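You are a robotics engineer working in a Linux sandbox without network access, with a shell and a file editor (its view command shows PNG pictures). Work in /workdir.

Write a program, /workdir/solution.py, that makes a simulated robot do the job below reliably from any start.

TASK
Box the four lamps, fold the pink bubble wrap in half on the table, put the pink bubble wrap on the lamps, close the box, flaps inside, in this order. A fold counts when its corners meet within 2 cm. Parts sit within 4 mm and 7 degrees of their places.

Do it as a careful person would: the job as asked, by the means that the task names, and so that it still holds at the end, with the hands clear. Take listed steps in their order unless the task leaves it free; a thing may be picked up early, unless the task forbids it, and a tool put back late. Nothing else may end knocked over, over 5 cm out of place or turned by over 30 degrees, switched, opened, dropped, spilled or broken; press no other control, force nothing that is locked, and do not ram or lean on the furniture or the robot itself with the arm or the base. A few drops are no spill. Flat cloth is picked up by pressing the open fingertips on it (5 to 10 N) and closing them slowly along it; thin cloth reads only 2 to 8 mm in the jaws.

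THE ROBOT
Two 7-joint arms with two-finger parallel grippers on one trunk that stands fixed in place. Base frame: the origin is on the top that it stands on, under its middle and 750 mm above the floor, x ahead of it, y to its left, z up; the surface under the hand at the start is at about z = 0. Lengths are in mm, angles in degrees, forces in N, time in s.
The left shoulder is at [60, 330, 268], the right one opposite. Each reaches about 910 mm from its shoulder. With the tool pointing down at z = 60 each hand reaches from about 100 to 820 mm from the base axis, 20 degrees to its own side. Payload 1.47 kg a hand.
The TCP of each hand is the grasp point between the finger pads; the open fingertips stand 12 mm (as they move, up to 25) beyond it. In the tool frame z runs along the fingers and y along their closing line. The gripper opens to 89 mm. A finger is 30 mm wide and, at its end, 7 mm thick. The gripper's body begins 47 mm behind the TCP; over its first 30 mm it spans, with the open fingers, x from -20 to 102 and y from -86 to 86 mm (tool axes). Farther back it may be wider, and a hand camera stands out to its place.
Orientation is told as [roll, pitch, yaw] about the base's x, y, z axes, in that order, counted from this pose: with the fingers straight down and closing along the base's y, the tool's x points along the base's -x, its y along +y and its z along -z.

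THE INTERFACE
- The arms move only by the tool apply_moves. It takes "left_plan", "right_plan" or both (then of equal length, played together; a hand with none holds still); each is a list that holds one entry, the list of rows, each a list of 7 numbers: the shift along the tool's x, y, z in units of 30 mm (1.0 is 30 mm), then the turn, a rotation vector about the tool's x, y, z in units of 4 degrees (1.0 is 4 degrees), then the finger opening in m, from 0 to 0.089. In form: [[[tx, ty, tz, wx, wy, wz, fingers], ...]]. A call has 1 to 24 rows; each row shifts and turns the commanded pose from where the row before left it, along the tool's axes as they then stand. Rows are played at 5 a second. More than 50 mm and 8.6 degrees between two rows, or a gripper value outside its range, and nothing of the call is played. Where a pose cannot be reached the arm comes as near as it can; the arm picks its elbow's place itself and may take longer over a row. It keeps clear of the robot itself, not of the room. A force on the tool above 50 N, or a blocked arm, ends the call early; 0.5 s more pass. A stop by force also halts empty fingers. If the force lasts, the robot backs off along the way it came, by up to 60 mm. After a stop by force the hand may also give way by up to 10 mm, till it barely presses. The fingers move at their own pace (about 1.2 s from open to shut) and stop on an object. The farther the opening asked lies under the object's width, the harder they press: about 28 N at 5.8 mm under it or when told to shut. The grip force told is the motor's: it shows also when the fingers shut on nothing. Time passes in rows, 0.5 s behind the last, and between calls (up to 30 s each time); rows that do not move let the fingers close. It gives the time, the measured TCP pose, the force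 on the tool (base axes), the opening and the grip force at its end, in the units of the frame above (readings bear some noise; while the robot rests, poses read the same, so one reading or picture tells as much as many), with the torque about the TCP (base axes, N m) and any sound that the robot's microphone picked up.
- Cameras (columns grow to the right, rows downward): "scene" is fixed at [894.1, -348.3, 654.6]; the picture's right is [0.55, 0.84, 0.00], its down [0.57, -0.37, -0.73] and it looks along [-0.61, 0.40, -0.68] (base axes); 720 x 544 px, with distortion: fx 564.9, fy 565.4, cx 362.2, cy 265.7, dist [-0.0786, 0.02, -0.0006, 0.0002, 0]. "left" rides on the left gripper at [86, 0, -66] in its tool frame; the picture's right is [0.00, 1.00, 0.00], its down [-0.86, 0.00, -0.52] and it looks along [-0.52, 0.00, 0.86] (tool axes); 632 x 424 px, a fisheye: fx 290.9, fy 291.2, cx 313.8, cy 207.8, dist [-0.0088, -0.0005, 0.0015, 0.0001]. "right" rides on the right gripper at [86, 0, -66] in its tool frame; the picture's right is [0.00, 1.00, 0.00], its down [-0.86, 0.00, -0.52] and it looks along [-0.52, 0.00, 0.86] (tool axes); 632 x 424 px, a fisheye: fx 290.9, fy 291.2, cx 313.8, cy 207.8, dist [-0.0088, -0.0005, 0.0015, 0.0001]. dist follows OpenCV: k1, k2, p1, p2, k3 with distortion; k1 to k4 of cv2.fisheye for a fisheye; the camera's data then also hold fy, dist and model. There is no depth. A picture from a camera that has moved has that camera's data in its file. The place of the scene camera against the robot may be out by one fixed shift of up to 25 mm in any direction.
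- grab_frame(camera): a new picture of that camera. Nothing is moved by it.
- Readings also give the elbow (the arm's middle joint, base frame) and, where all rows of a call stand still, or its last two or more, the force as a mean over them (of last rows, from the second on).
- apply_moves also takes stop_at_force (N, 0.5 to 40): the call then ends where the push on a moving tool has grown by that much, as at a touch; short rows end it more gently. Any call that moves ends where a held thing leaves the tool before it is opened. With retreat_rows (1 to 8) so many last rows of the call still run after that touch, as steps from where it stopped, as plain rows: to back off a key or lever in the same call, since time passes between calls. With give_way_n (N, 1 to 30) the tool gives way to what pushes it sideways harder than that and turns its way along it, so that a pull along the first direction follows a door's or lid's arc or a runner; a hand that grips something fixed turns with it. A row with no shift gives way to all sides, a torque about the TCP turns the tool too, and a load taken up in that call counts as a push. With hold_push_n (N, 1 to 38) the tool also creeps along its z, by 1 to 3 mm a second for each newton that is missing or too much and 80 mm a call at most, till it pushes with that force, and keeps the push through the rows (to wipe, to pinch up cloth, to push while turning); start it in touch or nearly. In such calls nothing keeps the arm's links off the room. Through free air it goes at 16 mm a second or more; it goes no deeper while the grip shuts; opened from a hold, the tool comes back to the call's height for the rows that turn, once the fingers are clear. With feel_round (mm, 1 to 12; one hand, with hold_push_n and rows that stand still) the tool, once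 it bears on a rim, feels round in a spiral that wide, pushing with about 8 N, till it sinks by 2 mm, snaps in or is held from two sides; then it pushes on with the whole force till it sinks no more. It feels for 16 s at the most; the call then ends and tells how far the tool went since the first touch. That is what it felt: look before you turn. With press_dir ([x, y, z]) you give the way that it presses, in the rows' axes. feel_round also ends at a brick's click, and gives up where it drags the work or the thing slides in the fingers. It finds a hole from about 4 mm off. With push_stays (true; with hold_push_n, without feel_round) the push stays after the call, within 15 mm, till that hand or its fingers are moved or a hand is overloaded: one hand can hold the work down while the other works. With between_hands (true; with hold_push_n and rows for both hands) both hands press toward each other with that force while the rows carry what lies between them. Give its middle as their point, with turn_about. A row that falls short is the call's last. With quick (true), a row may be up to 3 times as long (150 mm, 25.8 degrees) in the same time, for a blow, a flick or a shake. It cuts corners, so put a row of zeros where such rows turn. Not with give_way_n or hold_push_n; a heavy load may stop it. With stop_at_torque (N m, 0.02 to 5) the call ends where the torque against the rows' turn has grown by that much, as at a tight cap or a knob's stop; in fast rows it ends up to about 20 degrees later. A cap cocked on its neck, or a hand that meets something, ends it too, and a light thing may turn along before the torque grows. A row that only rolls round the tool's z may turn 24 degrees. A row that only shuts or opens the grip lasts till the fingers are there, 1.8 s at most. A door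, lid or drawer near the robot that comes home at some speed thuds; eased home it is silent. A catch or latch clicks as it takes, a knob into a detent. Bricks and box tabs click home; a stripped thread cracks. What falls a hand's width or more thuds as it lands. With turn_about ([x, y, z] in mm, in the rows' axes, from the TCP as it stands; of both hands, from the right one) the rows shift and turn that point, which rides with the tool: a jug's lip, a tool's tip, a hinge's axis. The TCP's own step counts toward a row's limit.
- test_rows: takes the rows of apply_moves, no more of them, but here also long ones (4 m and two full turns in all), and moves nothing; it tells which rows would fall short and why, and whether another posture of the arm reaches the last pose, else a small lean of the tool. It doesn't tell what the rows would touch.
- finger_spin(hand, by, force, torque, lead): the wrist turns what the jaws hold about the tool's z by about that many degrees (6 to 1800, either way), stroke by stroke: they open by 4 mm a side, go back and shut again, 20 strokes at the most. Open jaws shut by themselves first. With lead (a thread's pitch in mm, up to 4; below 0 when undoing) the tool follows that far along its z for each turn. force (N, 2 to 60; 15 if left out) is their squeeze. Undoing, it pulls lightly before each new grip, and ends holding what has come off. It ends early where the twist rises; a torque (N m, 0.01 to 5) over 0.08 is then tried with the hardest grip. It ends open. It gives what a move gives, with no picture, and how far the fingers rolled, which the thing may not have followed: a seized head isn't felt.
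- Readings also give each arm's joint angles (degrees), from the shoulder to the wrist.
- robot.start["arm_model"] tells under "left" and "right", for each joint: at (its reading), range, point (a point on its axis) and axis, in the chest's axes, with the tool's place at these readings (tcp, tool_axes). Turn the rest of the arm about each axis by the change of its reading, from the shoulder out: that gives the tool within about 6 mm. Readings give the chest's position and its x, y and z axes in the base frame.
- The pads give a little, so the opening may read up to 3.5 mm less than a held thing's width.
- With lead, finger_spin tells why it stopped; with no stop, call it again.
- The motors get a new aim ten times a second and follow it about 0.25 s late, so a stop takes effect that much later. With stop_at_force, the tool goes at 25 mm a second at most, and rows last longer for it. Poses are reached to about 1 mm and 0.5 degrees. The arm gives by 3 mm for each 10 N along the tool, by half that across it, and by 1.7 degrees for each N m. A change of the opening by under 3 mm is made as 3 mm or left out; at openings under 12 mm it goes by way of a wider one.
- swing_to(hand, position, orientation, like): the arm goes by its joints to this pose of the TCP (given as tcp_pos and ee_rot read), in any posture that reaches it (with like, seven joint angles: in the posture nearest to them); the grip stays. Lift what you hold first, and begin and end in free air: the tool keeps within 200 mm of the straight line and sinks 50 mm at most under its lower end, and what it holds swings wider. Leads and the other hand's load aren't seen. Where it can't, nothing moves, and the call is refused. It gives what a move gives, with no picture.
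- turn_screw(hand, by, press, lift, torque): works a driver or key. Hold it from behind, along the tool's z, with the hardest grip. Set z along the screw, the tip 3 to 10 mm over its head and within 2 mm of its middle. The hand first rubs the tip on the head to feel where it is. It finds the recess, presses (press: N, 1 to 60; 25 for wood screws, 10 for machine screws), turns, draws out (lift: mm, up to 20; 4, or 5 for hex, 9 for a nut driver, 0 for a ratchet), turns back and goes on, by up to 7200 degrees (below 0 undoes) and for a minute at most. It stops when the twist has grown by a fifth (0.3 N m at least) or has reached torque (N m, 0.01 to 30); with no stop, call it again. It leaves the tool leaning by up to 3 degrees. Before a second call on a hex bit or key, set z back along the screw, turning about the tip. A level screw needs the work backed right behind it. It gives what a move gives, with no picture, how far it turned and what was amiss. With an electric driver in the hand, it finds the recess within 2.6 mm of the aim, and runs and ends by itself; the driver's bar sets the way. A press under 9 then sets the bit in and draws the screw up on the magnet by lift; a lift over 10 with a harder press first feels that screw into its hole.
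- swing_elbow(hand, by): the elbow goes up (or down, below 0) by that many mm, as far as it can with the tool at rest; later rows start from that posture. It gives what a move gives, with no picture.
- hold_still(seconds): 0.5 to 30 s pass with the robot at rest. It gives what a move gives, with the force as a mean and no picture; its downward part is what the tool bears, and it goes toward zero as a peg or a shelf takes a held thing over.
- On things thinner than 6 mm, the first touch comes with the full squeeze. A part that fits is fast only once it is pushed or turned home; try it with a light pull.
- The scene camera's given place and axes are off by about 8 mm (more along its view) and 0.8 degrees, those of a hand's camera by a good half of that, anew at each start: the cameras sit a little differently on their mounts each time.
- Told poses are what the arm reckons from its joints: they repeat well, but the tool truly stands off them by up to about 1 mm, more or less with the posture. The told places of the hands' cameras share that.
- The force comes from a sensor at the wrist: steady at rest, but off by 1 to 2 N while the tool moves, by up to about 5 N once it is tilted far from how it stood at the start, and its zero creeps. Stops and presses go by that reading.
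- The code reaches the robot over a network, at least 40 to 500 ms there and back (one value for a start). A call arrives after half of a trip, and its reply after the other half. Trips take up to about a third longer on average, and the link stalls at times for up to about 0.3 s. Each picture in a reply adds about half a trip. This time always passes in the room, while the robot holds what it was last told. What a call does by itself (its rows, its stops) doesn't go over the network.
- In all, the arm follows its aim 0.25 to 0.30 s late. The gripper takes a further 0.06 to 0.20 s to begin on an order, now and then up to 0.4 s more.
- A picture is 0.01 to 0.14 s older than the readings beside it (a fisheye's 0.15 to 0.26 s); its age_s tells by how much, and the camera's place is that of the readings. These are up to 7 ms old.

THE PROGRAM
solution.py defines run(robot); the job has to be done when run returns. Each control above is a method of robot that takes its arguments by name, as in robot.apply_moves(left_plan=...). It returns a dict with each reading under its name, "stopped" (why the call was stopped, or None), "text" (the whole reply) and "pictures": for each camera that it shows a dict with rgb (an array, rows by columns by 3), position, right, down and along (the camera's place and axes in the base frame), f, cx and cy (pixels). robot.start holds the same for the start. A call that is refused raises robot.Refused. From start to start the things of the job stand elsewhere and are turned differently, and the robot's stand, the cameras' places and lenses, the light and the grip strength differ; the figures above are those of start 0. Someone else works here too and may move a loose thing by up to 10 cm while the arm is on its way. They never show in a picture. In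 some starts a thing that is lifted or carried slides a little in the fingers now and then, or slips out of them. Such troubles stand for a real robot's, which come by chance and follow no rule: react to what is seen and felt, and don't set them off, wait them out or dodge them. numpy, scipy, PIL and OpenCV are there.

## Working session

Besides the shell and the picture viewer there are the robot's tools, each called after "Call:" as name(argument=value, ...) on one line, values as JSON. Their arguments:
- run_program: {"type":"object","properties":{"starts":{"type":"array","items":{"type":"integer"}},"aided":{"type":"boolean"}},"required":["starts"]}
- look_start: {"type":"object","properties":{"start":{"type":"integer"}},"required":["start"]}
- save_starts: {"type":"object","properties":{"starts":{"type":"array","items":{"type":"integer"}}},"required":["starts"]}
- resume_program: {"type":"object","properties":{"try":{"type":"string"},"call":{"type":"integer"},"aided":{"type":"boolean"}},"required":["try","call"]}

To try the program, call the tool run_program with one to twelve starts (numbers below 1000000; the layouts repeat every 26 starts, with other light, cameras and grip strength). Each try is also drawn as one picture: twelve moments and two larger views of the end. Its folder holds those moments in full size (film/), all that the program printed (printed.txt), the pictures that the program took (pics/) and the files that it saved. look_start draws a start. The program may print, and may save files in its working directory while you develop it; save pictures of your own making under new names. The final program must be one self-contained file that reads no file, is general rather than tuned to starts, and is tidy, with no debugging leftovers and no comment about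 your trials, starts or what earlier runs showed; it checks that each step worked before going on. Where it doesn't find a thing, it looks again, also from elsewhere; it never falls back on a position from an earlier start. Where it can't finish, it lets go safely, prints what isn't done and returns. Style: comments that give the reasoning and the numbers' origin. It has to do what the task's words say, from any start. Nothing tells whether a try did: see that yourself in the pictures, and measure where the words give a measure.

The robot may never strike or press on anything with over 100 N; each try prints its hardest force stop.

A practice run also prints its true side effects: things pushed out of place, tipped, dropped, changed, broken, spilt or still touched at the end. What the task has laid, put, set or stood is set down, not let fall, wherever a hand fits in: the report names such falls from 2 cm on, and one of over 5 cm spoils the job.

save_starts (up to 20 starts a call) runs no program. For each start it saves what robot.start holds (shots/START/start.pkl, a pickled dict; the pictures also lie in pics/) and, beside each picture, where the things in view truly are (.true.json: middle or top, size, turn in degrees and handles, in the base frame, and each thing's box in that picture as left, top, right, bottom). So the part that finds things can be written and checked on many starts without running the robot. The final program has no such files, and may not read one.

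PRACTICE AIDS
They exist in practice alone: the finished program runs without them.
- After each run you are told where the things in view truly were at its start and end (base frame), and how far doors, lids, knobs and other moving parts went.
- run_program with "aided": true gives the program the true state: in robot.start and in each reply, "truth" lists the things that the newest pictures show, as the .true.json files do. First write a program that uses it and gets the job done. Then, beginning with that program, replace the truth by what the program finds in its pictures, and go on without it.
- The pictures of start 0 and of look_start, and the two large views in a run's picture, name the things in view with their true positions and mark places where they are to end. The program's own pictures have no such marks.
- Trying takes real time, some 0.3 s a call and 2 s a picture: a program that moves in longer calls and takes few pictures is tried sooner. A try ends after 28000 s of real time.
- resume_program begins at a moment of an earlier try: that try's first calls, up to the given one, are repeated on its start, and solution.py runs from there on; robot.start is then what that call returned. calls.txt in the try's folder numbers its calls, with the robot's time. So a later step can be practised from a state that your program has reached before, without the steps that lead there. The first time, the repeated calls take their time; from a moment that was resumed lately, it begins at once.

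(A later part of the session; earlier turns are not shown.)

```bash
cd /workdir; cat src/d_job.py
```

```text
# ---------------------------------------------------------------- the job

def lower_tip(axes, opening):
    """From the TCP to the lower fingertip's inner edge, for a hand that leans in its closing plane."""
    return axes[:, 2] * tip(opening) - axes[:, 1] * np.sign(axes[2, 1]) * opening / 2


def closing_about(point, axes, start, end, rows):
    """Waypoints that change the opening while the lower fingertip stays at a point."""
    return [To(point - lower_tip(axes, opening), axes, opening) for opening in np.linspace(start, end, rows + 1)[1:]]


def runs(flags):
    """(first, one past last) of each run of true values."""
    return np.flatnonzero(np.diff(np.r_[0, flags, 0])).reshape(-1, 2)


class Job:
    """The steps. The box is slid to two work places, both counted from the bin beside it:

    for packing, with its lid away from the robot, where it covers neither lamps nor wrap;
    for closing, with its lid to the left, so that one hand is at its front and one behind the lid.
    """

    def __init__(self, robot):
        self.arms = Arms(robot)
        self.bin = self.box = self.wrap = None  # parameters as last seen
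        self.lane = None  # y of the packing place
        self.doubted = []  # where a close look found no lamp
        self.closing = False  # whether the flaps may have been moved

    # ------------------------------------------------------------ getting ready

    def get_ready(self):
        self.arms.park('left')
        self.survey()
        self.bring_box_to_pack()
        self.box = self.calibrate('right', Box, self.box)
        self.arms.park('right')
        self.arms.cameras['left'].balance(self.arms.view('left', np.array([420., self.lane + 330, 0]), 500, 180))
        if self.see_wrap() is not FlatWrap:
            raise Setback('the wrap does not lie open')
        self.wrap = self.calibrate('left', FlatWrap, self.wrap)

    def wide_views(self, hand):
        """Views of the hand's half of the table from high up, one after the other."""
        sign = 1 if hand == 'left' else -1
        for x, y in ((380, 170), (400, 0), (380, 340)):
            yield self.arms.view(hand, np.array([x, sign * y, 0.]), 520, 180)

    def survey(self):
        for view in self.wide_views('right'):
            view.camera.balance(view)
            if self.bin is None:
                self.bin = locate(Bin, view)
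            if self.box is None:
                self.box = locate(Box, view)
            if self.bin is not None and self.box is not None:
                break
        else:
            raise Setback('the box and the bin beside it were not both seen')
        # The flap on the bin's side (167 from the box's middle, x from 418 to 587) stays 20 off the rim.
        out = Bin(self.bin).v * np.sign(Bin(self.bin).v[1])
        self.lane = self.bin[1] + max((130.5 - (x - self.bin[0]) * out[0]) / out[1] for x in (418, 587)) + 187

    def calibrate(self, hand, shape, pose):
        """Finds how a camera sits on its mount: the one mount for which views from all round agree."""
        camera = self.arms.cameras[hand]
        camera.calibrated = False
        for _ in range(2):
            views = []
            for distance, swing, tilt in ((420, 0, 0), (300, -80, 20), (270, 0, 0), (300, 80, 20)):
                toward = at_height(pose, 0) - SHOULDER[hand]
                target = SHOULDER[hand] + unit(toward) * min(norm(toward), 560) + UP * shape.height
                view = self.arms.view(hand, target, distance, heading(-toward) + swing, tilt)
                seen = locate(shape, view, pose)
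                if seen is not None:
                    # The mount's error explains 20 mm at most; beyond that the thing was moved.
                    views = views + [view] if apart(seen, pose) < 20 else [view]
                    pose = seen
            if len(views) >= 3:
                fitted, support = fit(shape, views, pose)
                if support > .65:
                    camera.calibrated = True
                    return fitted
        raise Setback(f'the views of the {hand} camera do not agree')

    # ------------------------------------------------------------ moving the box

    def spot_box(self, view):
        pose = locate(OpenLid if self.closing else Box, view, self.box)
        if pose is not None:
            self.box = pose
            learn_card(view, pose)
        return pose is not None

    def see_box(self):
        """The right camera's view from above the box."""
        self.arms.park('left')

        def from_above():
            if self.closing:
                return self.arms.view('right', Box(self.box).at(0, 30, 50), 330, 180)
            return self.arms.view('right', at_height(self.box, 50), 300)

        before, view = self.box, from_above()
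        if self.spot_box(view) and apart(before, self.box) < 40:
            return view
        if any(self.spot_box(wide) for wide in self.wide_views('right')):
            view = from_above()
            if self.spot_box(view):
                return view
        raise Setback('the open box is not to be seen')

    def bring_box_to_pack(self):
        return self.bring_box(np.array([500., self.lane, 0]), -90)

    def bring_box_to_close(self, leeway=1):
        return self.bring_box(np.array([480., self.lane + 130, 0]), 0, leeway)

    def bring_box(self, spot, yaw, leeway=1):
        """Slides the box to a place unless it is there. Gives the view that shows it there."""
        turning_spot = np.array([430., self.lane + 35, 0])  # the flaps swing clear of the bin here
        for _ in range(5):
            view = self.see_box()
            box = Box(self.box)
            if apart(box.centre, spot) < 15 * leeway and abs(box.yaw - yaw) < 5 * leeway:
                return view
            # The gripper's body, 86 to each side, must clear the bin, and the arm its own shoulder.
            wall = box.at(0, -90, 0)
            lack = max(100 - Bin(self.bin).clearance(wall), 200 - apart(wall, SHOULDER['right']))
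            if lack > 0:
                self.nudge_box(unit(turning_spot + (0, 40, 0) - box.centre), lack + 30)
            elif abs(box.yaw - yaw) > 15:
                self.drag_box([(turning_spot, None), (turning_spot, yaw), (spot, yaw)])
            else:
                self.drag_box([(spot, yaw)])
        raise Setback('the box does not come to its work place')

    def nudge_box(self, direction, distance):
        """Pushes the box from inside with the shut fingers, their tips between lamps (45) and rim (60)."""
        arms, box = self.arms, Box(self.box)
        to_wall = min(85 / max(abs(direction @ box.u), 1e-3), 75 / max(abs(direction @ box.v), 1e-3))
        start = box.centre + direction * (to_wall - 25)
        arms.swing('right', start + UP * arms.SWING_HEIGHT, pointing_down(easy_yaw('right', start, box.yaw)))
        arms.go('right', To(start + UP * 100, opening=0, rows=6))
        if not arms.go('right', To(start + UP * 73), step=6, stop_at_force=6):
            arms.shift('right', direction * (25 + distance), step=12)
        arms.go('right', To(arms.place['right'] - direction * 10), To(arms.place['right'] + UP * 100, opening=OPEN))

    def drag_box(self, stations):
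        """Slides the box through (middle, yaw) stations, held by the top 13 mm of its front wall."""
        arms, box = self.arms, Box(self.box)

        def grasp(centre, yaw, z):
            return Frame([*centre[:2], yaw]).at(0, -90, z)

        def wrist_travel(flip):
            facing = azimuth('right', grasp(box.centre, box.yaw, 0))
            now = (box.yaw + flip - facing) % 360
            return max(abs(now - 180 + (0 if yaw is None else yaw - box.yaw)
                           - azimuth('right', grasp(centre, box.yaw if yaw is None else yaw, 0)) + facing)
                       for centre, yaw in [(box.centre, None), *stations])

        flip = min((0, 180), key=wrist_travel)
        arms.swing('right', grasp(box.centre, box.yaw, 230), pointing_down(box.yaw + flip))
        arms.grip('right', 40)
        if not self.spot_box(arms.look('right')) or apart(self.box, box.centre) > 25:
            return
        box = Box(self.box)
        arms.go('right', To(grasp(box.centre, box.yaw, 95), pointing_down(box.yaw + flip)))
        if arms.go('right', To(grasp(box.centre, box.yaw, 71)), step=6, stop_at_force=8):
            return
        arms.grip('right', 0)
        way, centre, yaw = [], box.centre, box.yaw
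        for next_centre, next_yaw in stations:
            next_yaw = yaw if next_yaw is None else next_yaw
            count = int(abs(next_yaw - yaw) / 6) + 1
            for k in np.arange(1, count + 1) / count:
                between = yaw + (next_yaw - yaw) * k
                way.append(To(grasp(centre + (next_centre - centre) * k, between, 71), pointing_down(between + flip)))
            centre, yaw = next_centre, next_yaw
        arms.go('right', *way, step=20)
        arms.grip('right', 24)
        arms.go('right', To(arms.place['right'] + UP * 45), To(at_height(arms.place['right'], 210), opening=OPEN))

    # ------------------------------------------------------------ the lamps

    def box_lamps(self):
        """Side by side the lamps take 186 of the 196 mm, and a finger needs 15 beside a wall.

        So the two wide ones go in first, one near each wall; the fingers then spread what is in
        the box to the walls before the next goes into the gap, the short one last.
        """
        spread_for = None
        for _ in range(12):
            view = self.bring_box_to_pack()
            filled = lamp_columns(view, Box(self.box)) > .5
            # One to four lamps show 47, 94, 129 and 169 wide.
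            packed = int(np.searchsorted((20, 68, 111, 149), filled.sum()))
            if packed == 4:
                return
            first, last = max(runs(~filled), key=lambda run: run[1] - run[0])
            shown = np.array([filled[:first].sum(), filled[last:].sum()])
            counts = np.round(shown / 43)
            gap = np.array([first, last - 1]) - Box.INSIDE + np.minimum(counts, 1) * (2, -2)
            widest_gap = (Box.INSIDE - shown - 4 * counts) * (-1, 1)
            if spread_for != packed and np.ptp(gap) < min(np.ptp(widest_gap), 100) - 4:
                self.spread(gap, widest_gap)
                spread_for = packed
                continue
            lamps = self.see_lamps(4 - packed)
            lamp = max(lamps, key=lambda pose: pose[4] if packed < 2 else pose[3])
            # The right arm reaches 700 with the fingers down.
            hand = 'right' if apart(lamp, SHOULDER['right']) < 690 else 'left'
            lamp = self.pick_lamp(hand, lamp)
            if self.draw_out(hand, lamp):
                continue
            play = max(0, (np.ptp(gap) - lamp[4] - Lamp.BULGE) / 2 - 15.5)
            try:
                self.put_lamp(hand, lamp, gap.mean() + (play if counts[1] <= counts[0] else -play))
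            except Setback:
                self.put_back(hand, lamp)
                raise
        raise Setback('the four lamps are not all in the box')

    def see_lamps(self, wanted):
        """The lamps outside the box and the bin; if some are missing, it looks from elsewhere."""
        most = []
        for x, y, distance in ((300, 300, 400), (400, 220, 480), (240, 380, 380), (300, 60, 480)):
            toward = np.array([x, self.lane + y, 0.]) - SHOULDER['right']
            view = self.arms.view('right', SHOULDER['right'] + unit(toward) * min(norm(toward), 600), distance)
            Box(self.box).hide_in(view)
            lamps = [pose for pose in find_lamps(view) if pose[1] > self.bin[1] + 150]
            if len(lamps) >= wanted:
                return sorted(lamps, key=lambda pose: any(apart(pose, place) < 20 for place in self.doubted))[:wanted]
            most = max(most, lamps, key=len)
        if not most:
            raise Setback('a lamp is not to be seen')
        return most

    @staticmethod
    def lamp_grasp_height(lamp):
        """The fingertips go below the lamp's widest part (21 high), to 13 above the table.

        The short lamp is held higher: it goes in last, where its neighbours stop the fingers early.
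        """
        return (13 if lamp[3] > 142 else 17) + tip(lamp[4] + Lamp.BULGE)

    def pick_lamp(self, hand, lamp):
        arms = self.arms
        arms.park(OTHER[hand])
        yaw = easy_yaw(hand, at_height(lamp, 0), lamp[2])
        arms.swing(hand, at_height(lamp, arms.SWING_HEIGHT), pointing_down(yaw))
        arms.go(hand, To(at_height(lamp, 135), opening=lamp[4] + 20, rows=3))
        view = arms.look(hand)
        Box(self.box).hide_in(view)
        seen, support = fit(Lamp, [view], lamp, reaches=(24, 14, 6))
        if support < .6 or abs(seen[3] - lamp[3]) > 14:
            self.doubted.append(lamp)
            raise Setback('the lamp is no longer where it was seen')
        lamp, width = seen, seen[4] + Lamp.BULGE
        yaw += wrapped(lamp[2] - yaw, 180)
        arms.go(hand, To(at_height(lamp, 76), pointing_down(yaw), width + 14))
        if arms.go(hand, To(at_height(lamp, self.lamp_grasp_height(lamp))), step=6, stop_at_force=6):
            raise Setback('the fingers met something beside the lamp')
        # The lamps are glass: 7 mm under their width holds with about 13 N, half the full squeeze.
        arms.go(hand, To(opening=width + 1, rows=2), To(opening=width - 7, rows=3), To())
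        for _ in range(2):
            if arms.squeeze(hand) < 7:
                arms.go(hand, To(opening=arms.opening[hand] - 3, rows=2), To())
        if arms.squeeze(hand) < 5:
            raise Setback('the fingers closed on no lamp')
        return lamp

    def draw_out(self, hand, lamp):
        """If an end of the held lamp lies under a flap, slides it out and lets go, to be seen whole."""
        arms, frame, box = self.arms, Frame(lamp), Box(self.box)
        for shift in sorted(range(-90, 91, 10), key=abs):
            # Its hidden end may be up to 15 farther than it seems.
            half = lamp[3] / 2 + (15 if shift else 0)
            if not any(box.covers(frame.at(shift + end * half, side * lamp[4] / 2, 0), 6) for end in (-1, 1) for side in (-1, 1)):
                break
        if shift:
            arms.shift(hand, frame.u * shift, step=12)
            arms.grip(hand, arms.width(hand) + 14)
            arms.rise(hand, 120)
        return bool(shift)

    def put_lamp(self, hand, lamp, u):
        arms, box, seat = self.arms, Box(self.box), self.lamp_grasp_height(lamp)
        yaw = easy_yaw(hand, box.at(u, 0, 0), box.yaw + 90)
        arms.go(hand, To(at_height(arms.place[hand], 120), rows=3), To(box.at(u, 0, 120), pointing_down(yaw)),
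                To(box.at(u, 0, seat + 68)))
        # One picture shows whether the box is still there and how the lamp sits in the fingers.
        for _ in range(3):
            view, planned = arms.look(hand), box
            offset = self.lamp_offset(hand, view, lamp, seat)
            held = np.stack(np.meshgrid((-95, 95), (-28, 28), (seat - 42, seat)), -1).reshape(-1, 3)
< truncated lines 300-412 >
...ched square, this sheet hangs askew; a turn of the jaws by 12 degrees evens that out.
        skew = self.SKEW
        arms.swing('left', at_height(self.wrap, arms.SWING_HEIGHT), pointing_down(self.wrap[2] + 180 + skew))
        pose = locate(FlatWrap, arms.look('left'), self.wrap)
        if pose is None or apart(pose, self.wrap) > 30:
            raise Setback('the wrap is no longer where it was seen')
        self.wrap, opening = pose, 60
        axes = pointing_down(pose[2] + 180 + skew)
        spot = Frame(pose).at(0, self.PINCH_V, 0)
        arms.go('left', To(spot + UP * 80, axes, opening), To(spot + UP * (tip(opening) + 14)))
        arms.go('left', To(spot + UP * (tip(opening) - 5)), step=3, stop_at_force=3)
        seen, support = fit(FlatWrap, [arms.look('left')], pose)
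        if support < .35 or apart(seen, pose) > 5:
            raise Setback('the wrap is no longer where it was seen')
        arms.go('left', To(), To(opening=0, rows=12), To(rows=2), hold_push_n=7)
        arms.go('left', To(arms.place['left'] + UP * 180, pointing_down(180)), step=20)
        if not self.holds_wrap(arms.look('left')):
            raise Setback('the wrap did not come up with the fingers')

    def holds_wrap(self, view):
        """The fold of a held sheet runs from between the fingertips toward the camera."""
        arms = self.arms
        x, z = np.meshgrid(np.arange(25., 70, 3), np.arange(10., 30, 3))
        points = arms.tcp('left') + np.stack([x, np.zeros(x.shape), z], -1) @ arms.tool_axes('left').T
        flat = fit(FlatWrap, [view], self.wrap[:3])[1] > .6
        return view.share(points, Camera.pink) > .5 and not flat

    def lay_folded(self):
        """The hanging edges touch the table together; the hand then draws the fold away and down."""
        arms = self.arms
        # Beyond where the open lid will lie (to 410 from the lane), and short of the other things.
        fold = Frame([540, self.lane + 545, 0])
        axes = leaning(180, fold.v, 45)

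        def tips_at(v, z):
            return To(fold.at(0, v, z) - axes[:, 2] * 24, axes)

        arms.go('left', tips_at(-165, 170), step=15, turn_step=6)
        arms.go('left', *[tips_at(v, z) for v, z in ((-115, 120), (-65, 70), (-25, 35), (0, 12))], step=12)
        # The loop swells as it is let go. The hand backs off with it, so as not to roll the upper half.
        point = arms.place['left'] + lower_tip(axes, 7)
        way = closing_about(point, axes, 7, 70, 8)
        arms.go('left', *[to._replace(place=to.place + fold.v * .7 * max(0, to.opening - 15)) for to in way])
        here = arms.place['left']
        arms.go('left', To(here + fold.v * 15 + UP * 2), To(here + fold.v * 25 + UP * 80), step=20)
        self.wrap = np.array([*fold.at(0, 10, 0)[:2], 0, *FoldedWrap.rest])

    def cover_lamps(self):
        if self.wrap_is_inside(self.bring_box_to_close()):
            return
        try:
            self.see_fold()
        except Setback:
            self.fold_wrap()
            self.bring_box_to_close()
            self.see_fold()
        self.take_by_fold()
        self.lay_in_box()
        if not self.wrap_is_inside(self.see_box()):
            raise Setback('the wrap does not lie inside the box')

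    def wrap_is_inside(self, view):
        box = Box(self.box)
        u, v = np.meshgrid(np.arange(-130, 131, 4), np.arange(-120, 121, 4))
        pink = view.chart(box.at(u, v, 62), Camera.pink) > 0
        return pink[(abs(u) < 60) & (abs(v) < 45)].mean() > .9 and pink[(abs(u) > 110) | (abs(v) > 103)].mean() < .02

    def take_by_fold(self):
        """One finger slides under the loop and stays still while the other comes down on it."""
        arms, sheet = self.arms, Frame(self.wrap)
        axes, opening = leaning(sheet.yaw + 180, sheet.v, 45), 66
        point = sheet.at(0, -self.DEPTH, 9)
        ready = point - lower_tip(axes, opening)
        arms.swing('left', at_height(ready + sheet.v * 45, arms.SWING_HEIGHT), axes)
        arms.go('left', To(ready + sheet.v * 45 + UP * 60, opening=opening), step=20)
        if fit(FoldedWrap, [arms.look('left')], self.wrap)[1] < .6:
            raise Setback('the wrap is no longer where it was seen')
        arms.go('left', To(ready + sheet.v * 40, rows=3), To(ready, rows=5))
        arms.go('left', *closing_about(point, axes, opening, 7, 10), To(opening=0, rows=3))
        here = arms.place['left']
        arms.go('left', *[To(here + sheet.v * v + UP * z) for v, z in ((-30, 60), (-70, 170), (-75, 250))], step=15)

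    def lay_in_box(self):
        """As on the table: the free edges touch the lamps near the front, the fold goes to the hinge."""
        arms = self.arms

        u = self.AIM_U

        def tip_at(v, z):
            box = Box(self.box)
            axes = leaning(box.yaw + 180, box.v, 45)
            return To(box.at(u, v, z) - lower_tip(axes, 7), axes)

        arms.go('left', tip_at(-25, 245), step=20)
        arms.wait(1)
        view = arms.look('left')
        if not self.holds_wrap(view):
            raise Setback('the wrap is not in the fingers')
        # The fold's end shows 80 to 87 from the fingers; anything else means that it has slid.
        x = np.arange(20., 130)
        points = arms.tcp('left') + np.stack([x, 0 * x, 0 * x + 10], -1) @ arms.tool_axes('left').T
        end = x[np.argmax(np.cumsum(view.chart(points, Camera.pink)))]
        u -= end - np.clip(end, 80, 87)
        view.hide_colour(Camera.pink)
        self.spot_box(view)
        box, axes = Box(self.box), tip_at(0, 0).axes
        way = (-25, 245), (-25, 205), (-22, 175), (0, 125), (22, 85), (np.interp(self.wrap[4], (132, 136), (45, 39)), 56)
        arms.go('left', *[tip_at(v, z) for v, z in way], step=12)
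        arms.go('left', *closing_about(box.at(u, *way[-1]), axes, 7, 70, 8))
        here = arms.place['left']
        arms.go('left', To(here + box.v * 25 + UP * 10), To(here + box.v * 45 + UP * 30), step=10)
        arms.shift('left', box.v * 90 + UP * 120, step=20)

    # ------------------------------------------------------------ closing

    def close_box(self):
        if not (self.closing and self.see_lowered_lid()):
            self.fold_flaps()
            self.lower_lid()
        self.tuck_in()
        if not self.see_lowered_lid() or self.box[3] > 3.5:
            raise Setback('the lid does not stay shut')

    def fold_flaps(self):
        self.closing = True
        # Each flap shoves the wrap's upper half sideways. The sheet's own skew is toward +u, so
        # the +u flap comes last and takes some of it back.
        for side in self.ORDER:
            if not self.flap_is_in(self.bring_box_to_close(leeway=2.5), side):
                self.fold_flap(side)
        view = self.see_box()
        if not all(self.flap_is_in(view, side) for side in (-1, 1)):
            raise Setback('a flap does not stay in')

    def flap_is_in(self, view, side):
        """Whether its outer face shows beyond the slot, where it would at 45 degrees or less."""
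        v, r = np.meshgrid(np.arange(-60, 61, 5), np.arange(62, 73, 2))
        return view.share(Box(self.box).on_flap(side, 42, v, r), Camera.outer_card) > .5

    def fold_flap(self, side):
        """The shut fingers slide under the flap from the front, sweep it over and press it flat."""
        arms, box = self.arms, Box(self.box)
        axes = leaning(box.yaw + 90, -box.v, 40)

        def tips_at(u, v, z):
            return To(box.at(side * u, v, z) - axes[:, 2] * tip(0), axes, 0)

        arms.swing('right', tips_at(150, -125, 190).place, axes)
        arms.go('right', tips_at(150, -125, 120)._replace(rows=5))
        if arms.go('right', tips_at(150, -125, 22), step=6, stop_at_force=6):
            raise Setback('the fingers met something in front of the flap')
        arc = (150, -72, 22), (148, -72, 50), (140, -70, 78), (122, -66, 98), (100, -60, 108), (72, -58, 102), (55, -58, 85)
        arms.go('right', *[tips_at(*point) for point in arc], step=14)
        arms.go('right', tips_at(50, -58, 71), step=5)
        arms.wait(3)  # the crease sets a little; let go, the flap springs back to about 36 degrees
        arms.go('right', tips_at(55, -58, 90), tips_at(70, -60, 130), tips_at(70, -90, 170), step=20)
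        arms.grip('right', OPEN)

    def on_lid(self, angle):
        """Where the left hand's shut fingers, leant 40 degrees back, go to hold the lid at an angle.

        First their flat lifts the lid's end from below, then their tips push on its outer face,
        nearer to the hinge as it comes down, so as to leave room for the other hand.
        """
        box = Box(self.box)
        axes = leaning(box.yaw + 90, box.v, 40)
        outward = box.v * sind(angle) + UP * cosd(angle)
        if angle > 130:
            point = box.on_lid(angle, 0, 176) + axes[:, 2] * 16 - axes[:, 0] * 16.5
        elif angle > 40:
            point = box.on_lid(angle, 0, 160) + outward * 1.5 - axes[:, 0] * 15
        else:
            point = box.on_lid(angle, 0, np.interp(angle, (12, 40), (150, 130))) + outward * 1.5 + axes[:, 0] * 15
        return To(point - axes[:, 2] * tip(0), axes, 0)

    def right_tips_at(self, v, z, lean, edge):
        """The right hand from the front, open to 80, with the upper (1) or lower (-1) edge of its tips at (v, z)."""
        box = Box(self.box)
        axes = leaning(box.yaw + 90, -box.v, lean)
        return To(box.at(0, v, z) - axes[:, 2] * tip(80) + axes[:, 0] * 15 * edge, axes, 80)

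    def raise_lid(self):
        """Bends up a lid that has sagged nearly to the table, from its side, where there is room under it."""
        arms, box = self.arms, Box(self.box)
        axes = leaning(box.yaw + 180, -box.u, 40)

        def tips_at(u, angle):
            point = box.on_lid(angle, u, 110) - UP * 19 - axes[:, 2] * tip(0)
            return To(point, axes, 0)

        beside = tips_at(-135, 195)
        arms.swing('left', at_height(beside.place, arms.SWING_HEIGHT), axes)
        arms.go('left', To(beside.place + UP * 40, opening=0, rows=6), beside._replace(rows=3))
        arms.go('left', *[tips_at(-90, angle) for angle in (195, 180, 165, 150, 135)], step=12)
        arms.wait(3)
        arms.go('left', *[tips_at(-90, angle) for angle in (150, 165, 180)], tips_at(-135, 180), step=12)

    def lower_lid(self):
        """The right hand holds both flaps down, one with each finger, till the lid is over them."""
        arms = self.arms
        if self.box[3] > 190:
            arms.park('right')
            self.raise_lid()
            self.see_box()
        box, hover = Box(self.box), self.right_tips_at(-72, 188, 45, -1)
        arms.swing('right', at_height(hover.place, max(hover.place[2], arms.SWING_HEIGHT)), hover.axes)
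        arms.go('right', self.right_tips_at(-72, 150, 45, -1)._replace(rows=5))
        arms.go('right', self.right_tips_at(-72, 68, 45, -1), step=12)
        arms.go('right', self.right_tips_at(-72, 58, 45, -1), step=3)
        # The left fingers come in from beyond the tuck, 3 mm above the table.
        under = self.on_lid(188.5)
        behind = under.place + box.v * 50
        arms.swing('left', at_height(behind, 230), under.axes)
        arms.go('left', To(behind + UP * 60, opening=0, rows=5), To(behind, rows=3), under._replace(rows=3))
        arms.go('left', *[self.on_lid(angle) for angle in np.linspace(188.5, 35, 22)[1:]], step=25)
        here = arms.place['right']
        arms.go('right', To(here + UP * 6), To(here + UP * 8 - box.v * 60), step=15)

    def tuck_in(self):
        """The tuck stands at 68 degrees and so points past the front wall; it has to be bent to 90."""
        arms = self.arms
        ready = {'left': self.on_lid(35), 'right': self.right_tips_at(-135, 106, 55, 1)}
        for hand, to in ready.items():
            if norm(arms.place[hand] - to.place) > 100:
                arms.swing(hand, at_height(to.place, 260), to.axes)
                arms.go(hand, to._replace(rows=6))
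        arms.go('left', *[self.on_lid(angle) for angle in (28, 20, 14, 12.2)])
        arms.go('right', ready['right'])
        # Card springs back the less the longer it is held: first the lid's hinge and the flaps are set.
        arms.go('left', self.on_lid(4), step=6)
        arms.go('left', self.on_lid(-2), step=2, stop_at_force=2)
        arms.wait(30)
        arms.go('left', self.on_lid(12.2), step=12)
        # The right fingertips follow the tuck's end on its arc; then the lid comes down and they leave.
        arc = [(-110, 106), (-104, 103), (-102, 95), (-99, 88), (-94, 81), (-89, 76)] + [(-84, 73)] * 4
        right = [self.right_tips_at(v, z, 55, 1) for v, z in arc + [(-105, 73), (-125, 73), (-125, 73)]]
        left = [self.on_lid(angle) for angle in [12.2] * 7 + [10.3, 7.7, 6.2, 3.9, 1.7, 0]]
        arms.play({'right': [to[:3] for to in right], 'left': [to[:3] for to in left]})
        arms.wait(30)
        arms.shift('left', UP * 28, step=1.5)  # eased off slowly, the lid gathers no speed to jump open
        arms.shift('left', UP * 62)
        arms.go('right', self.right_tips_at(-150, 200, 55, 1))

    def see_lowered_lid(self):
        self.arms.park('left')
        view = self.arms.view('right', at_height(self.box, 60), 300, 180)
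        pose = locate(LoweredLid, view, np.r_[self.box[:3], LoweredLid.rest])
        if pose is not None:
            self.box = pose
        return pose is not None

    # ------------------------------------------------------------ when something went wrong

    def let_go(self):
        """Sets down whatever a hand may hold, opens it and lifts it clear."""
        arms = self.arms
        for hand in SHOULDER:
            if arms.squeeze(hand) > 4 and arms.width(hand) > 1:
                arms.go(hand, To(at_height(arms.place[hand], min(40, arms.place[hand][2]))), step=6, stop_at_force=4)
                arms.grip(hand, min(arms.width(hand) + 16, OPEN))
            arms.rise(hand, arms.SWING_HEIGHT)
            arms.grip(hand, OPEN)


def run(robot):
    job = Job(robot)
    steps = [('make room and set up the cameras', job.get_ready, 3),
             ('box the four lamps', job.box_lamps, 7),
             ('fold the wrap in half', job.fold_wrap, 4),
             ('put the wrap on the lamps', job.cover_lamps, 4),
             ('close the box', job.close_box, 4)]
    for number, (name, step, attempts) in enumerate(steps):
        for _ in range(attempts):
            try:
                step()
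                break
            except (Setback, ValueError) as setback:  # the second: a fit that ran wild
                print(f'Could not {name}: {setback}')
                try:
                    job.let_go()
                except Setback as second:
                    print(f'Could not lift the hands clear: {second}')
        else:
            print('Not done:', '; '.join(name for name, _, _ in steps[number:]))
            return
    print('Done.')
```

```bash
cd /workdir; sed -n 296,416p src/d_job.py
```

```text
        for _ in range(3):
            view, planned = arms.look(hand), box
            offset = self.lamp_offset(hand, view, lamp, seat)
            held = np.stack(np.meshgrid((-95, 95), (-28, 28), (seat - 42, seat)), -1).reshape(-1, 3)
            view.hide(arms.tcp(hand) + held @ arms.tool_axes(hand).T)
            if not self.spot_box(view):
                raise Setback('the box is not to be seen under the lamp')
            box = Box(self.box)
            yaw += wrapped(box.yaw - planned.yaw)
            if apart(box.centre, planned.centre) < 15:
                break
            arms.go(hand, To(at_height(arms.place[hand], 135)), To(box.at(u, 0, 135), pointing_down(yaw)),
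                    To(box.at(u, 0, seat + 68)))
        if abs(offset) > 18:
            raise Setback('the lamp is held too far from its middle')
        forward = -level(yaw)
        aim = box.at(u, 0, 0) - forward * offset
        # The long lamps have 2.5 mm to spare at each end. Where one meets the rim (it then stops
        # over 30 high), it is tried a little to either side.
        for dodge in (0, 4, -4, 9, -9):
            spot = aim + forward * dodge
            arms.go(hand, To(at_height(arms.place[hand], seat + 66)), To(spot + UP * (seat + 66), pointing_down(yaw)))
            arms.go(hand, To(spot + UP * (seat + 4)), step=5, stop_at_force=5)
            if arms.tcp(hand)[2] < seat + 30:
                arms.grip(hand, arms.width(hand) + 7)
                arms.shift(hand, UP * 60, step=15)
                return
        raise Setback('the lamp does not go into the box')

    def put_back(self, hand, lamp):
        """Sets a lamp that is still held down where it was taken from."""
        arms = self.arms
        if arms.squeeze(hand) > 4:
            seat = self.lamp_grasp_height(lamp)
            arms.rise(hand, 140)
            arms.go(hand, To(at_height(lamp, 140), pointing_down(easy_yaw(hand, at_height(lamp, 0), lamp[2]))))
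            arms.go(hand, To(at_height(lamp, seat + 1)), step=6, stop_at_force=5)
            arms.grip(hand, arms.width(hand) + 14)

    def lamp_offset(self, hand, view, lamp, seat):
        """How far the held lamp's middle is from the TCP along the tool's x, by the end under the camera."""
        arms = self.arms
        if arms.squeeze(hand) < 4:
            raise Setback('the lamp is not in the fingers')
        x, y = np.meshgrid(np.arange(25., 125), np.arange(-12., 13, 2))
        pixels = view.project(arms.tcp(hand) + np.stack([x, y, np.full(x.shape, seat - 18)], -1) @ arms.tool_axes(hand).T)
        blueness = np.median(chroma(view.sample(view.smooth, pixels)) @ Camera.BLUER, 0)
        # The film is 0.11 bluer than the card behind it, and half of that 2 mm before its end.
        film = (blueness > blueness[:20].mean() - .06) & view.sample(view.free, pixels).all(0)
        return x[0, np.argmin(film)] + 1 - lamp[3] / 2

    def spread(self, gap, widest_gap):
        """Opens the fingers (9 thick each) in a gap, so that they push the lamps to the walls."""
        arms, box = self.arms, Box(self.box)
        axes = pointing_down(easy_yaw('right', box.centre, box.yaw + 90))
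        arms.swing('right', box.at(gap.mean(), 0, arms.SWING_HEIGHT), axes)
        arms.go('right', To(box.at(gap.mean(), 0, 85), opening=0, rows=6))
        arms.go('right', To(box.at(gap.mean(), 0, 38)), step=6, stop_at_force=5)
        opening = min(np.ptp(widest_gap) - 18, OPEN)
        arms.go('right', To(box.at(widest_gap.mean(), 0, arms.place['right'][2]), opening=opening, rows=10))
        arms.go('right', To(opening=opening - 8, rows=2), To(arms.place['right'] + UP * 70))

    # ------------------------------------------------------------ the wrap

    SKEW, AIM_U, PINCH_V, DEPTH, ORDER, PUSH = 9.5, 3, 0, 29, (-1, 1), 140.5

    def see_wrap(self):
        """Finds the wrap on the table with the left camera. Gives its shape, flat or folded."""
        arms = self.arms
        arms.park('right')
        for x, y, distance in ((500, 380, 420), (400, 250, 500), (450, 520, 500)):
            view = arms.view('left', np.array([x, self.lane + y, 0.]), distance, 180)
            Box(self.box).hide_in(view)
            for shape in (FlatWrap, FoldedWrap):
                self.wrap = locate(shape, view)
                if self.wrap is not None:
                    return shape
        raise Setback('the wrap is not to be seen lying open or folded')

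    def fold_wrap(self):
        if self.see_wrap() is FlatWrap:
            if apart(self.box, (500, self.lane)) > 30:
                self.bring_box_to_pack()
                self.see_wrap()
            self.pinch_middle()
            self.lay_folded()
        self.see_fold()
        if self.wrap[4] > self.PUSH:
            self.even_edges()
            self.see_fold()

    def even_edges(self):
        """The shut fingers push against the upper half's edge, which rolls back till both edges are level."""
        arms, sheet = self.arms, Frame(self.wrap)
        start = sheet.at(0, -self.wrap[4] - 22, tip(0))
        arms.swing('left', at_height(start, arms.SWING_HEIGHT), pointing_down(sheet.yaw + 180))
        arms.go('left', To(start + UP * 10, opening=0, rows=6))
        arms.go('left', To(start - UP * 6), step=3, stop_at_force=3)
        arms.shift('left', UP * .5 + sheet.v * 50, step=5)
        here = arms.place['left']
        arms.go('left', To(here - sheet.v * 12 + UP * 5), To(at_height(here - sheet.v * 12, 120)), To(opening=OPEN))
        self.wrap[:2] += sheet.v[:2] * 20

    def see_fold(self):
        """Looks at the folded wrap from straight above."""
        self.arms.park('right')
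        view = self.arms.view('left', Frame(self.wrap).at(0, -75, 0), 280, 180)
        pose = locate(FoldedWrap, view, self.wrap)
        if pose is None:
            raise Setback('the wrap does not lie folded')
        self.wrap = pose
        return view

    def pinch_middle(self):
        """Pinched up in its middle, the sheet hangs in two equal halves."""
        arms = self.arms
        # Pinched square, this sheet hangs askew; a turn of the jaws by 12 degrees evens that out.
        skew = self.SKEW
        arms.swing('left', at_height(self.wrap, arms.SWING_HEIGHT), pointing_down(self.wrap[2] + 180 + skew))
        pose = locate(FlatWrap, arms.look('left'), self.wrap)
        if pose is None or apart(pose, self.wrap) > 30:
```

```bash
cd /workdir; cat src/a_geom.py src/c_arms.py
```

```text
"""Pack four wrapped lamps and a folded sheet of bubble wrap into a mailer box, and close it.

Everything is found with the two hand cameras: a coarse search by colour on a flat chart of the
table, then a fit of the thing's known outline to the edges in the picture. Every step begins
with a look and ends with a check, so a step that went wrong can simply be begun again.
Lengths are in mm, angles in degrees, forces in N.
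"""
from collections import namedtuple

import cv2
import numpy as np
from scipy.optimize import least_squares
from scipy.spatial.transform import Rotation

UP = np.array([0., 0., 1.])
FINGERS_DOWN = np.diag([-1., 1., -1.])  # the tool's axes at roll = pitch = yaw = 0
SHOULDER = {'left': np.array([60., 330., 0.]), 'right': np.array([60., -330., 0.])}
OTHER = {'left': 'right', 'right': 'left'}
CAMERA_IN_TOOL = np.array([86., 0., -66.])
OPEN = 89


class Setback(Exception):
    """A step did not work out."""


# ---------------------------------------------------------------- geometry

def sind(angle):
    return np.sin(np.radians(angle))


def cosd(angle):
    return np.cos(np.radians(angle))


def norm(vector):
    return float(np.linalg.norm(vector))


def unit(vector):
    return np.asarray(vector, float) / norm(vector)


def level(angle):
    """The level unit vector with this heading."""
    return np.array([cosd(angle), sind(angle), 0.])


def heading(vector):
    return float(np.degrees(np.arctan2(vector[1], vector[0])))


def wrapped(angle, period=360):
    return (angle + period / 2) % period - period / 2


def at_height(point, z):
    return np.array([point[0], point[1], z], float)


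def apart(a, b):
    """Distance along the table."""
    return norm(np.subtract(a[:2], b[:2]))


def turn(axis, angle):
    return Rotation.from_rotvec(unit(axis) * np.radians(angle)).as_matrix()


def pointing_down(yaw):
    """Fingers down; the camera is then on the side opposite to the heading `yaw`."""
    return turn(UP, yaw) @ FINGERS_DOWN


def leaning(yaw, toward, angle):
    """As pointing_down, with the wrist leant over toward a level direction."""
    return turn(np.cross(UP, toward), angle) @ pointing_down(yaw)


def yaw_and_lean(axes):
    """Undoes leaning(): the yaw, and the lean as a rotation vector."""
    axis = np.cross(-UP, axes[:, 2])
    lean = axis / max(norm(axis), 1e-9) * np.arctan2(norm(axis), -axes[2, 2])
    return heading(-Rotation.from_rotvec(-lean).apply(axes[:, 0])), lean


def azimuth(hand, point, axes=FINGERS_DOWN):
    """Heading from the shoulder to the wrist, which the arm model puts 247 mm behind the TCP."""
    return heading(point - axes[:, 2] * 247 - SHOULDER[hand])


def easy_yaw(hand, point, yaw):
    """Of two opposite yaws the one with the camera outward, which keeps the last joint in mid range."""
    return yaw if abs(wrapped(yaw - azimuth(hand, point))) >= 90 else yaw + 180


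def tip(opening):
    """How far the fingertips stand beyond the TCP: on their 55 mm links, 12 open and 25 shut."""
    return np.sqrt(55 ** 2 - (opening / 2 - 8.9) ** 2) - 30


class Frame:
    """Level axes of a thing on the table, from the (x, y, yaw) that begins its parameters."""

    def __init__(self, pose):
        self.centre, self.yaw = at_height(pose, 0), pose[2]
        self.u, self.v = level(self.yaw), level(self.yaw + 90)

    def at(self, u, v, z):
        u, v, z = (np.asarray(k, float)[..., None] for k in (u, v, z))
        return self.centre + u * self.u + v * self.v + z * UP

    def local(self, point):
        return (point - self.centre) @ self.u, (point - self.centre) @ self.v


# ---------------------------------------------------------------- moving

# A waypoint. What is None stays as it was; `rows` is the least number of rows (0.2 s each).
To = namedtuple('To', 'place axes opening rows', defaults=(None, None, None, 1))


class Arms:
    """Turns waypoints in the base frame into the robot's rows, and keeps the latest readings."""
    # Beside the work, out of the other hand's way and of its pictures.
    PARKED = {'left': np.array([250., 590., 320.]), 'right': np.array([330., -480., 300.])}
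    # A swing may sink 50 mm; from here the fingertips still clear the bin (130), the highest thing.
    SWING_HEIGHT = 210

    def __init__(self, robot):
        self.robot, self.reading = robot, robot.start
        self.models, self.chest = robot.start['arm_model'], np.array(robot.start['chest position'], float)
        self.cameras = {hand: Camera() for hand in SHOULDER}
        self.place, self.axes = {}, {}  # as last commanded
        self.opening = {hand: OPEN for hand in SHOULDER}
        for hand in SHOULDER:
            self._adopt(hand)

    def tcp(self, hand):
        return np.array(self.reading[hand + '_tcp_pos'], float)

    def tool_axes(self, hand):
        return Rotation.from_euler('xyz', self.reading[hand + '_ee_rot'], degrees=True).as_matrix() @ FINGERS_DOWN

    def width(self, hand):
        return self.reading[hand + '_grip_width']

    def squeeze(self, hand):
        return self.reading[hand + '_grasp_force']

    def _adopt(self, hand):
        self.place[hand], self.axes[hand] = self.tcp(hand), self.tool_axes(hand)

    def _call(self, control, **arguments):
        try:
            reply = getattr(self.robot, control)(**arguments)
        except self.robot.Refused as refusal:
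            raise Setback(f'{control} was refused: {refusal}') from None
        if 'left_tcp_pos' in reply:
            self.reading = reply
        return reply

    def wait(self, seconds):
        self._call('hold_still', seconds=seconds)

    def look(self, hand):
        """A picture lags its readings by up to 0.26 s, so the hand rests first."""
        self.wait(.5)
        picture = self._call('grab_frame', camera=hand)['pictures'][hand]
        return View(self.cameras[hand], picture, self.tcp(hand), self.tool_axes(hand), self.width(hand))

    def poses(self, hand, way, step=45, turn_step=8):
        """One (place, axes, opening) a row. The yaw goes the way round that the last joint allows."""
        place, axes, opening = self.place[hand], self.axes[hand], self.opening[hand]
        yaw, lean = yaw_and_lean(axes)
        last_joint = self.reading[hand + '_joint angles'][6]
        wound = azimuth(hand, place, axes) + 180 + (last_joint if hand == 'left' else -last_joint)
        yaw = wound + wrapped(yaw - wound)
        poses = []
        for to in way:
            new_place = place if to.place is None else np.asarray(to.place, float)
            new_opening = opening if to.opening is None else to.opening
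            new_yaw, new_lean = yaw, lean
            if to.axes is not None:
                new_yaw, new_lean = yaw_and_lean(to.axes)
                facing = azimuth(hand, new_place, to.axes)
                new_yaw = facing + (new_yaw - facing) % 360
            angle = abs(new_yaw - yaw) + np.degrees(norm(new_lean - lean))
            count = max(to.rows, int(np.ceil(max(norm(new_place - place) / step, angle / turn_step) - 1e-6)))
            for k in np.arange(1, count + 1) / count:
                tilt = Rotation.from_rotvec(lean + (new_lean - lean) * k).as_matrix()
                poses.append((place + (new_place - place) * k, tilt @ pointing_down(yaw + (new_yaw - yaw) * k),
                              opening + (new_opening - opening) * k))
            place, opening, yaw, lean = new_place, new_opening, new_yaw, new_lean
        return poses

    def _rows(self, hand, poses):
        place, axes, rows = self.place[hand], self.axes[hand], []
        for new_place, new_axes, opening in poses:
            spin = Rotation.from_matrix(axes.T @ new_axes).as_rotvec(degrees=True)
            row = *(axes.T @ (new_place - place) / 30), *(spin / 4), np.clip(opening, 0, OPEN) / 1000
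            rows.append([float(number) for number in row])
            place, axes = new_place, new_axes
        return rows

    def play(self, plans, **options):
        """Plays equally long lists of poses, one for each hand. True if an asked-for touch ended it."""
        for first in range(0, len(next(iter(plans.values()))), 24):
            parts = {hand: poses[first:first + 24] for hand, poses in plans.items()}
            rows = {hand + '_plan': [self._rows(hand, poses)] for hand, poses in parts.items()}
            stopped = self._call('apply_moves', **rows, **options)['stopped']
            short = False
            for hand, poses in parts.items():
                self.place[hand], self.axes[hand], self.opening[hand] = poses[-1]
                missed = norm(self.tcp(hand) - self.place[hand]) > 12
                if stopped or missed or 'hold_push_n' in options:
                    self._adopt(hand)
                short |= missed and 'hold_push_n' not in options
            if stopped and 'as was asked' in stopped:
                return True
            if stopped or short:
                raise Setback(stopped or 'a hand fell short of its aim')
        return False

    def go(self, hand, *way, step=45, turn_step=8, **options):
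        return self.play({hand: self.poses(hand, way, step, turn_step)}, **options)

    def grip(self, hand, opening):
        self.go(hand, To(opening=opening))

    def shift(self, hand, by, **options):
        return self.go(hand, To(self.place[hand] + by), **options)

    def rise(self, hand, z):
        if self.place[hand][2] < z - 1:
            self.go(hand, To(at_height(self.place[hand], z)))

    def _posture(self, hand, place, axes):
        """Joint angles for a pose with the elbow straight up (third joint at 0), far from all limits."""
        model = self.models[hand]

        def error(free):
            spin, shift = np.eye(3), np.zeros(3)
            for rest, point, axis, angle in zip(model['at'], model['point'], model['axis'], np.insert(free, 2, 0)):
                joint = turn(axis, angle - rest)
                spin, shift = spin @ joint, shift + spin @ (point - joint @ point)
            twist = Rotation.from_matrix(spin @ np.transpose(model['tool_axes']) @ axes.T).as_rotvec()
            return np.r_[spin @ model['tcp'] + shift + self.chest - place, 200 * twist]

        sign, facing = (1 if hand == 'right' else -1), azimuth(hand, place, axes)
        low, high = np.delete(model['range'], 2, 0).T
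        seed = [sign * facing, 0, 115, 0, 65, sign * (180 - (yaw_and_lean(axes)[0] - facing) % 360)]
        best = least_squares(error, np.clip(seed, low + 1, high - 1), bounds=(low, high), max_nfev=60)
        return np.insert(best.x, 2, 0)

    def swing(self, hand, place, axes):
        """To a pose in free air by the joints, which also undoes any drift of the elbow."""
        self.rise(hand, self.SWING_HEIGHT)
        place = np.asarray(place, float)
        angles = Rotation.from_matrix(axes @ FINGERS_DOWN).as_euler('xyz', degrees=True)
        reply = self._call('swing_to', hand=hand, position=place.tolist(), orientation=angles.tolist(),
                           like=self._posture(hand, place, axes).tolist())
        self.place[hand], self.axes[hand] = place, axes
        if reply['stopped'] or norm(self.tcp(hand) - place) > 12:
            self._adopt(hand)
            raise Setback(reply['stopped'] or 'a swing fell short of its aim')

    def park(self, hand):
        spot = self.PARKED[hand]
        if norm(self.place[hand] - spot) > 5:
            self.swing(hand, spot, pointing_down(azimuth(hand, spot) + 180))

    def view(self, hand, target, distance, bearing=None, tilt=0):
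        """Looks at a point along a bearing (if none: back toward the shoulder), `tilt` off the vertical.

        The camera looks 31 degrees off the fingers. Leaning the hand by 21 of them puts the
        target a little above the picture's middle, clear of the fingers.
        """
        if bearing is None:
            bearing = heading(SHOULDER[hand] - target)
        axes = leaning(bearing, -level(bearing), tilt - 21)
        sight = level(bearing) * sind(tilt) - UP * cosd(tilt)
        self.swing(hand, target - sight * distance - axes @ CAMERA_IN_TOOL, axes)
        return self.look(hand)
```

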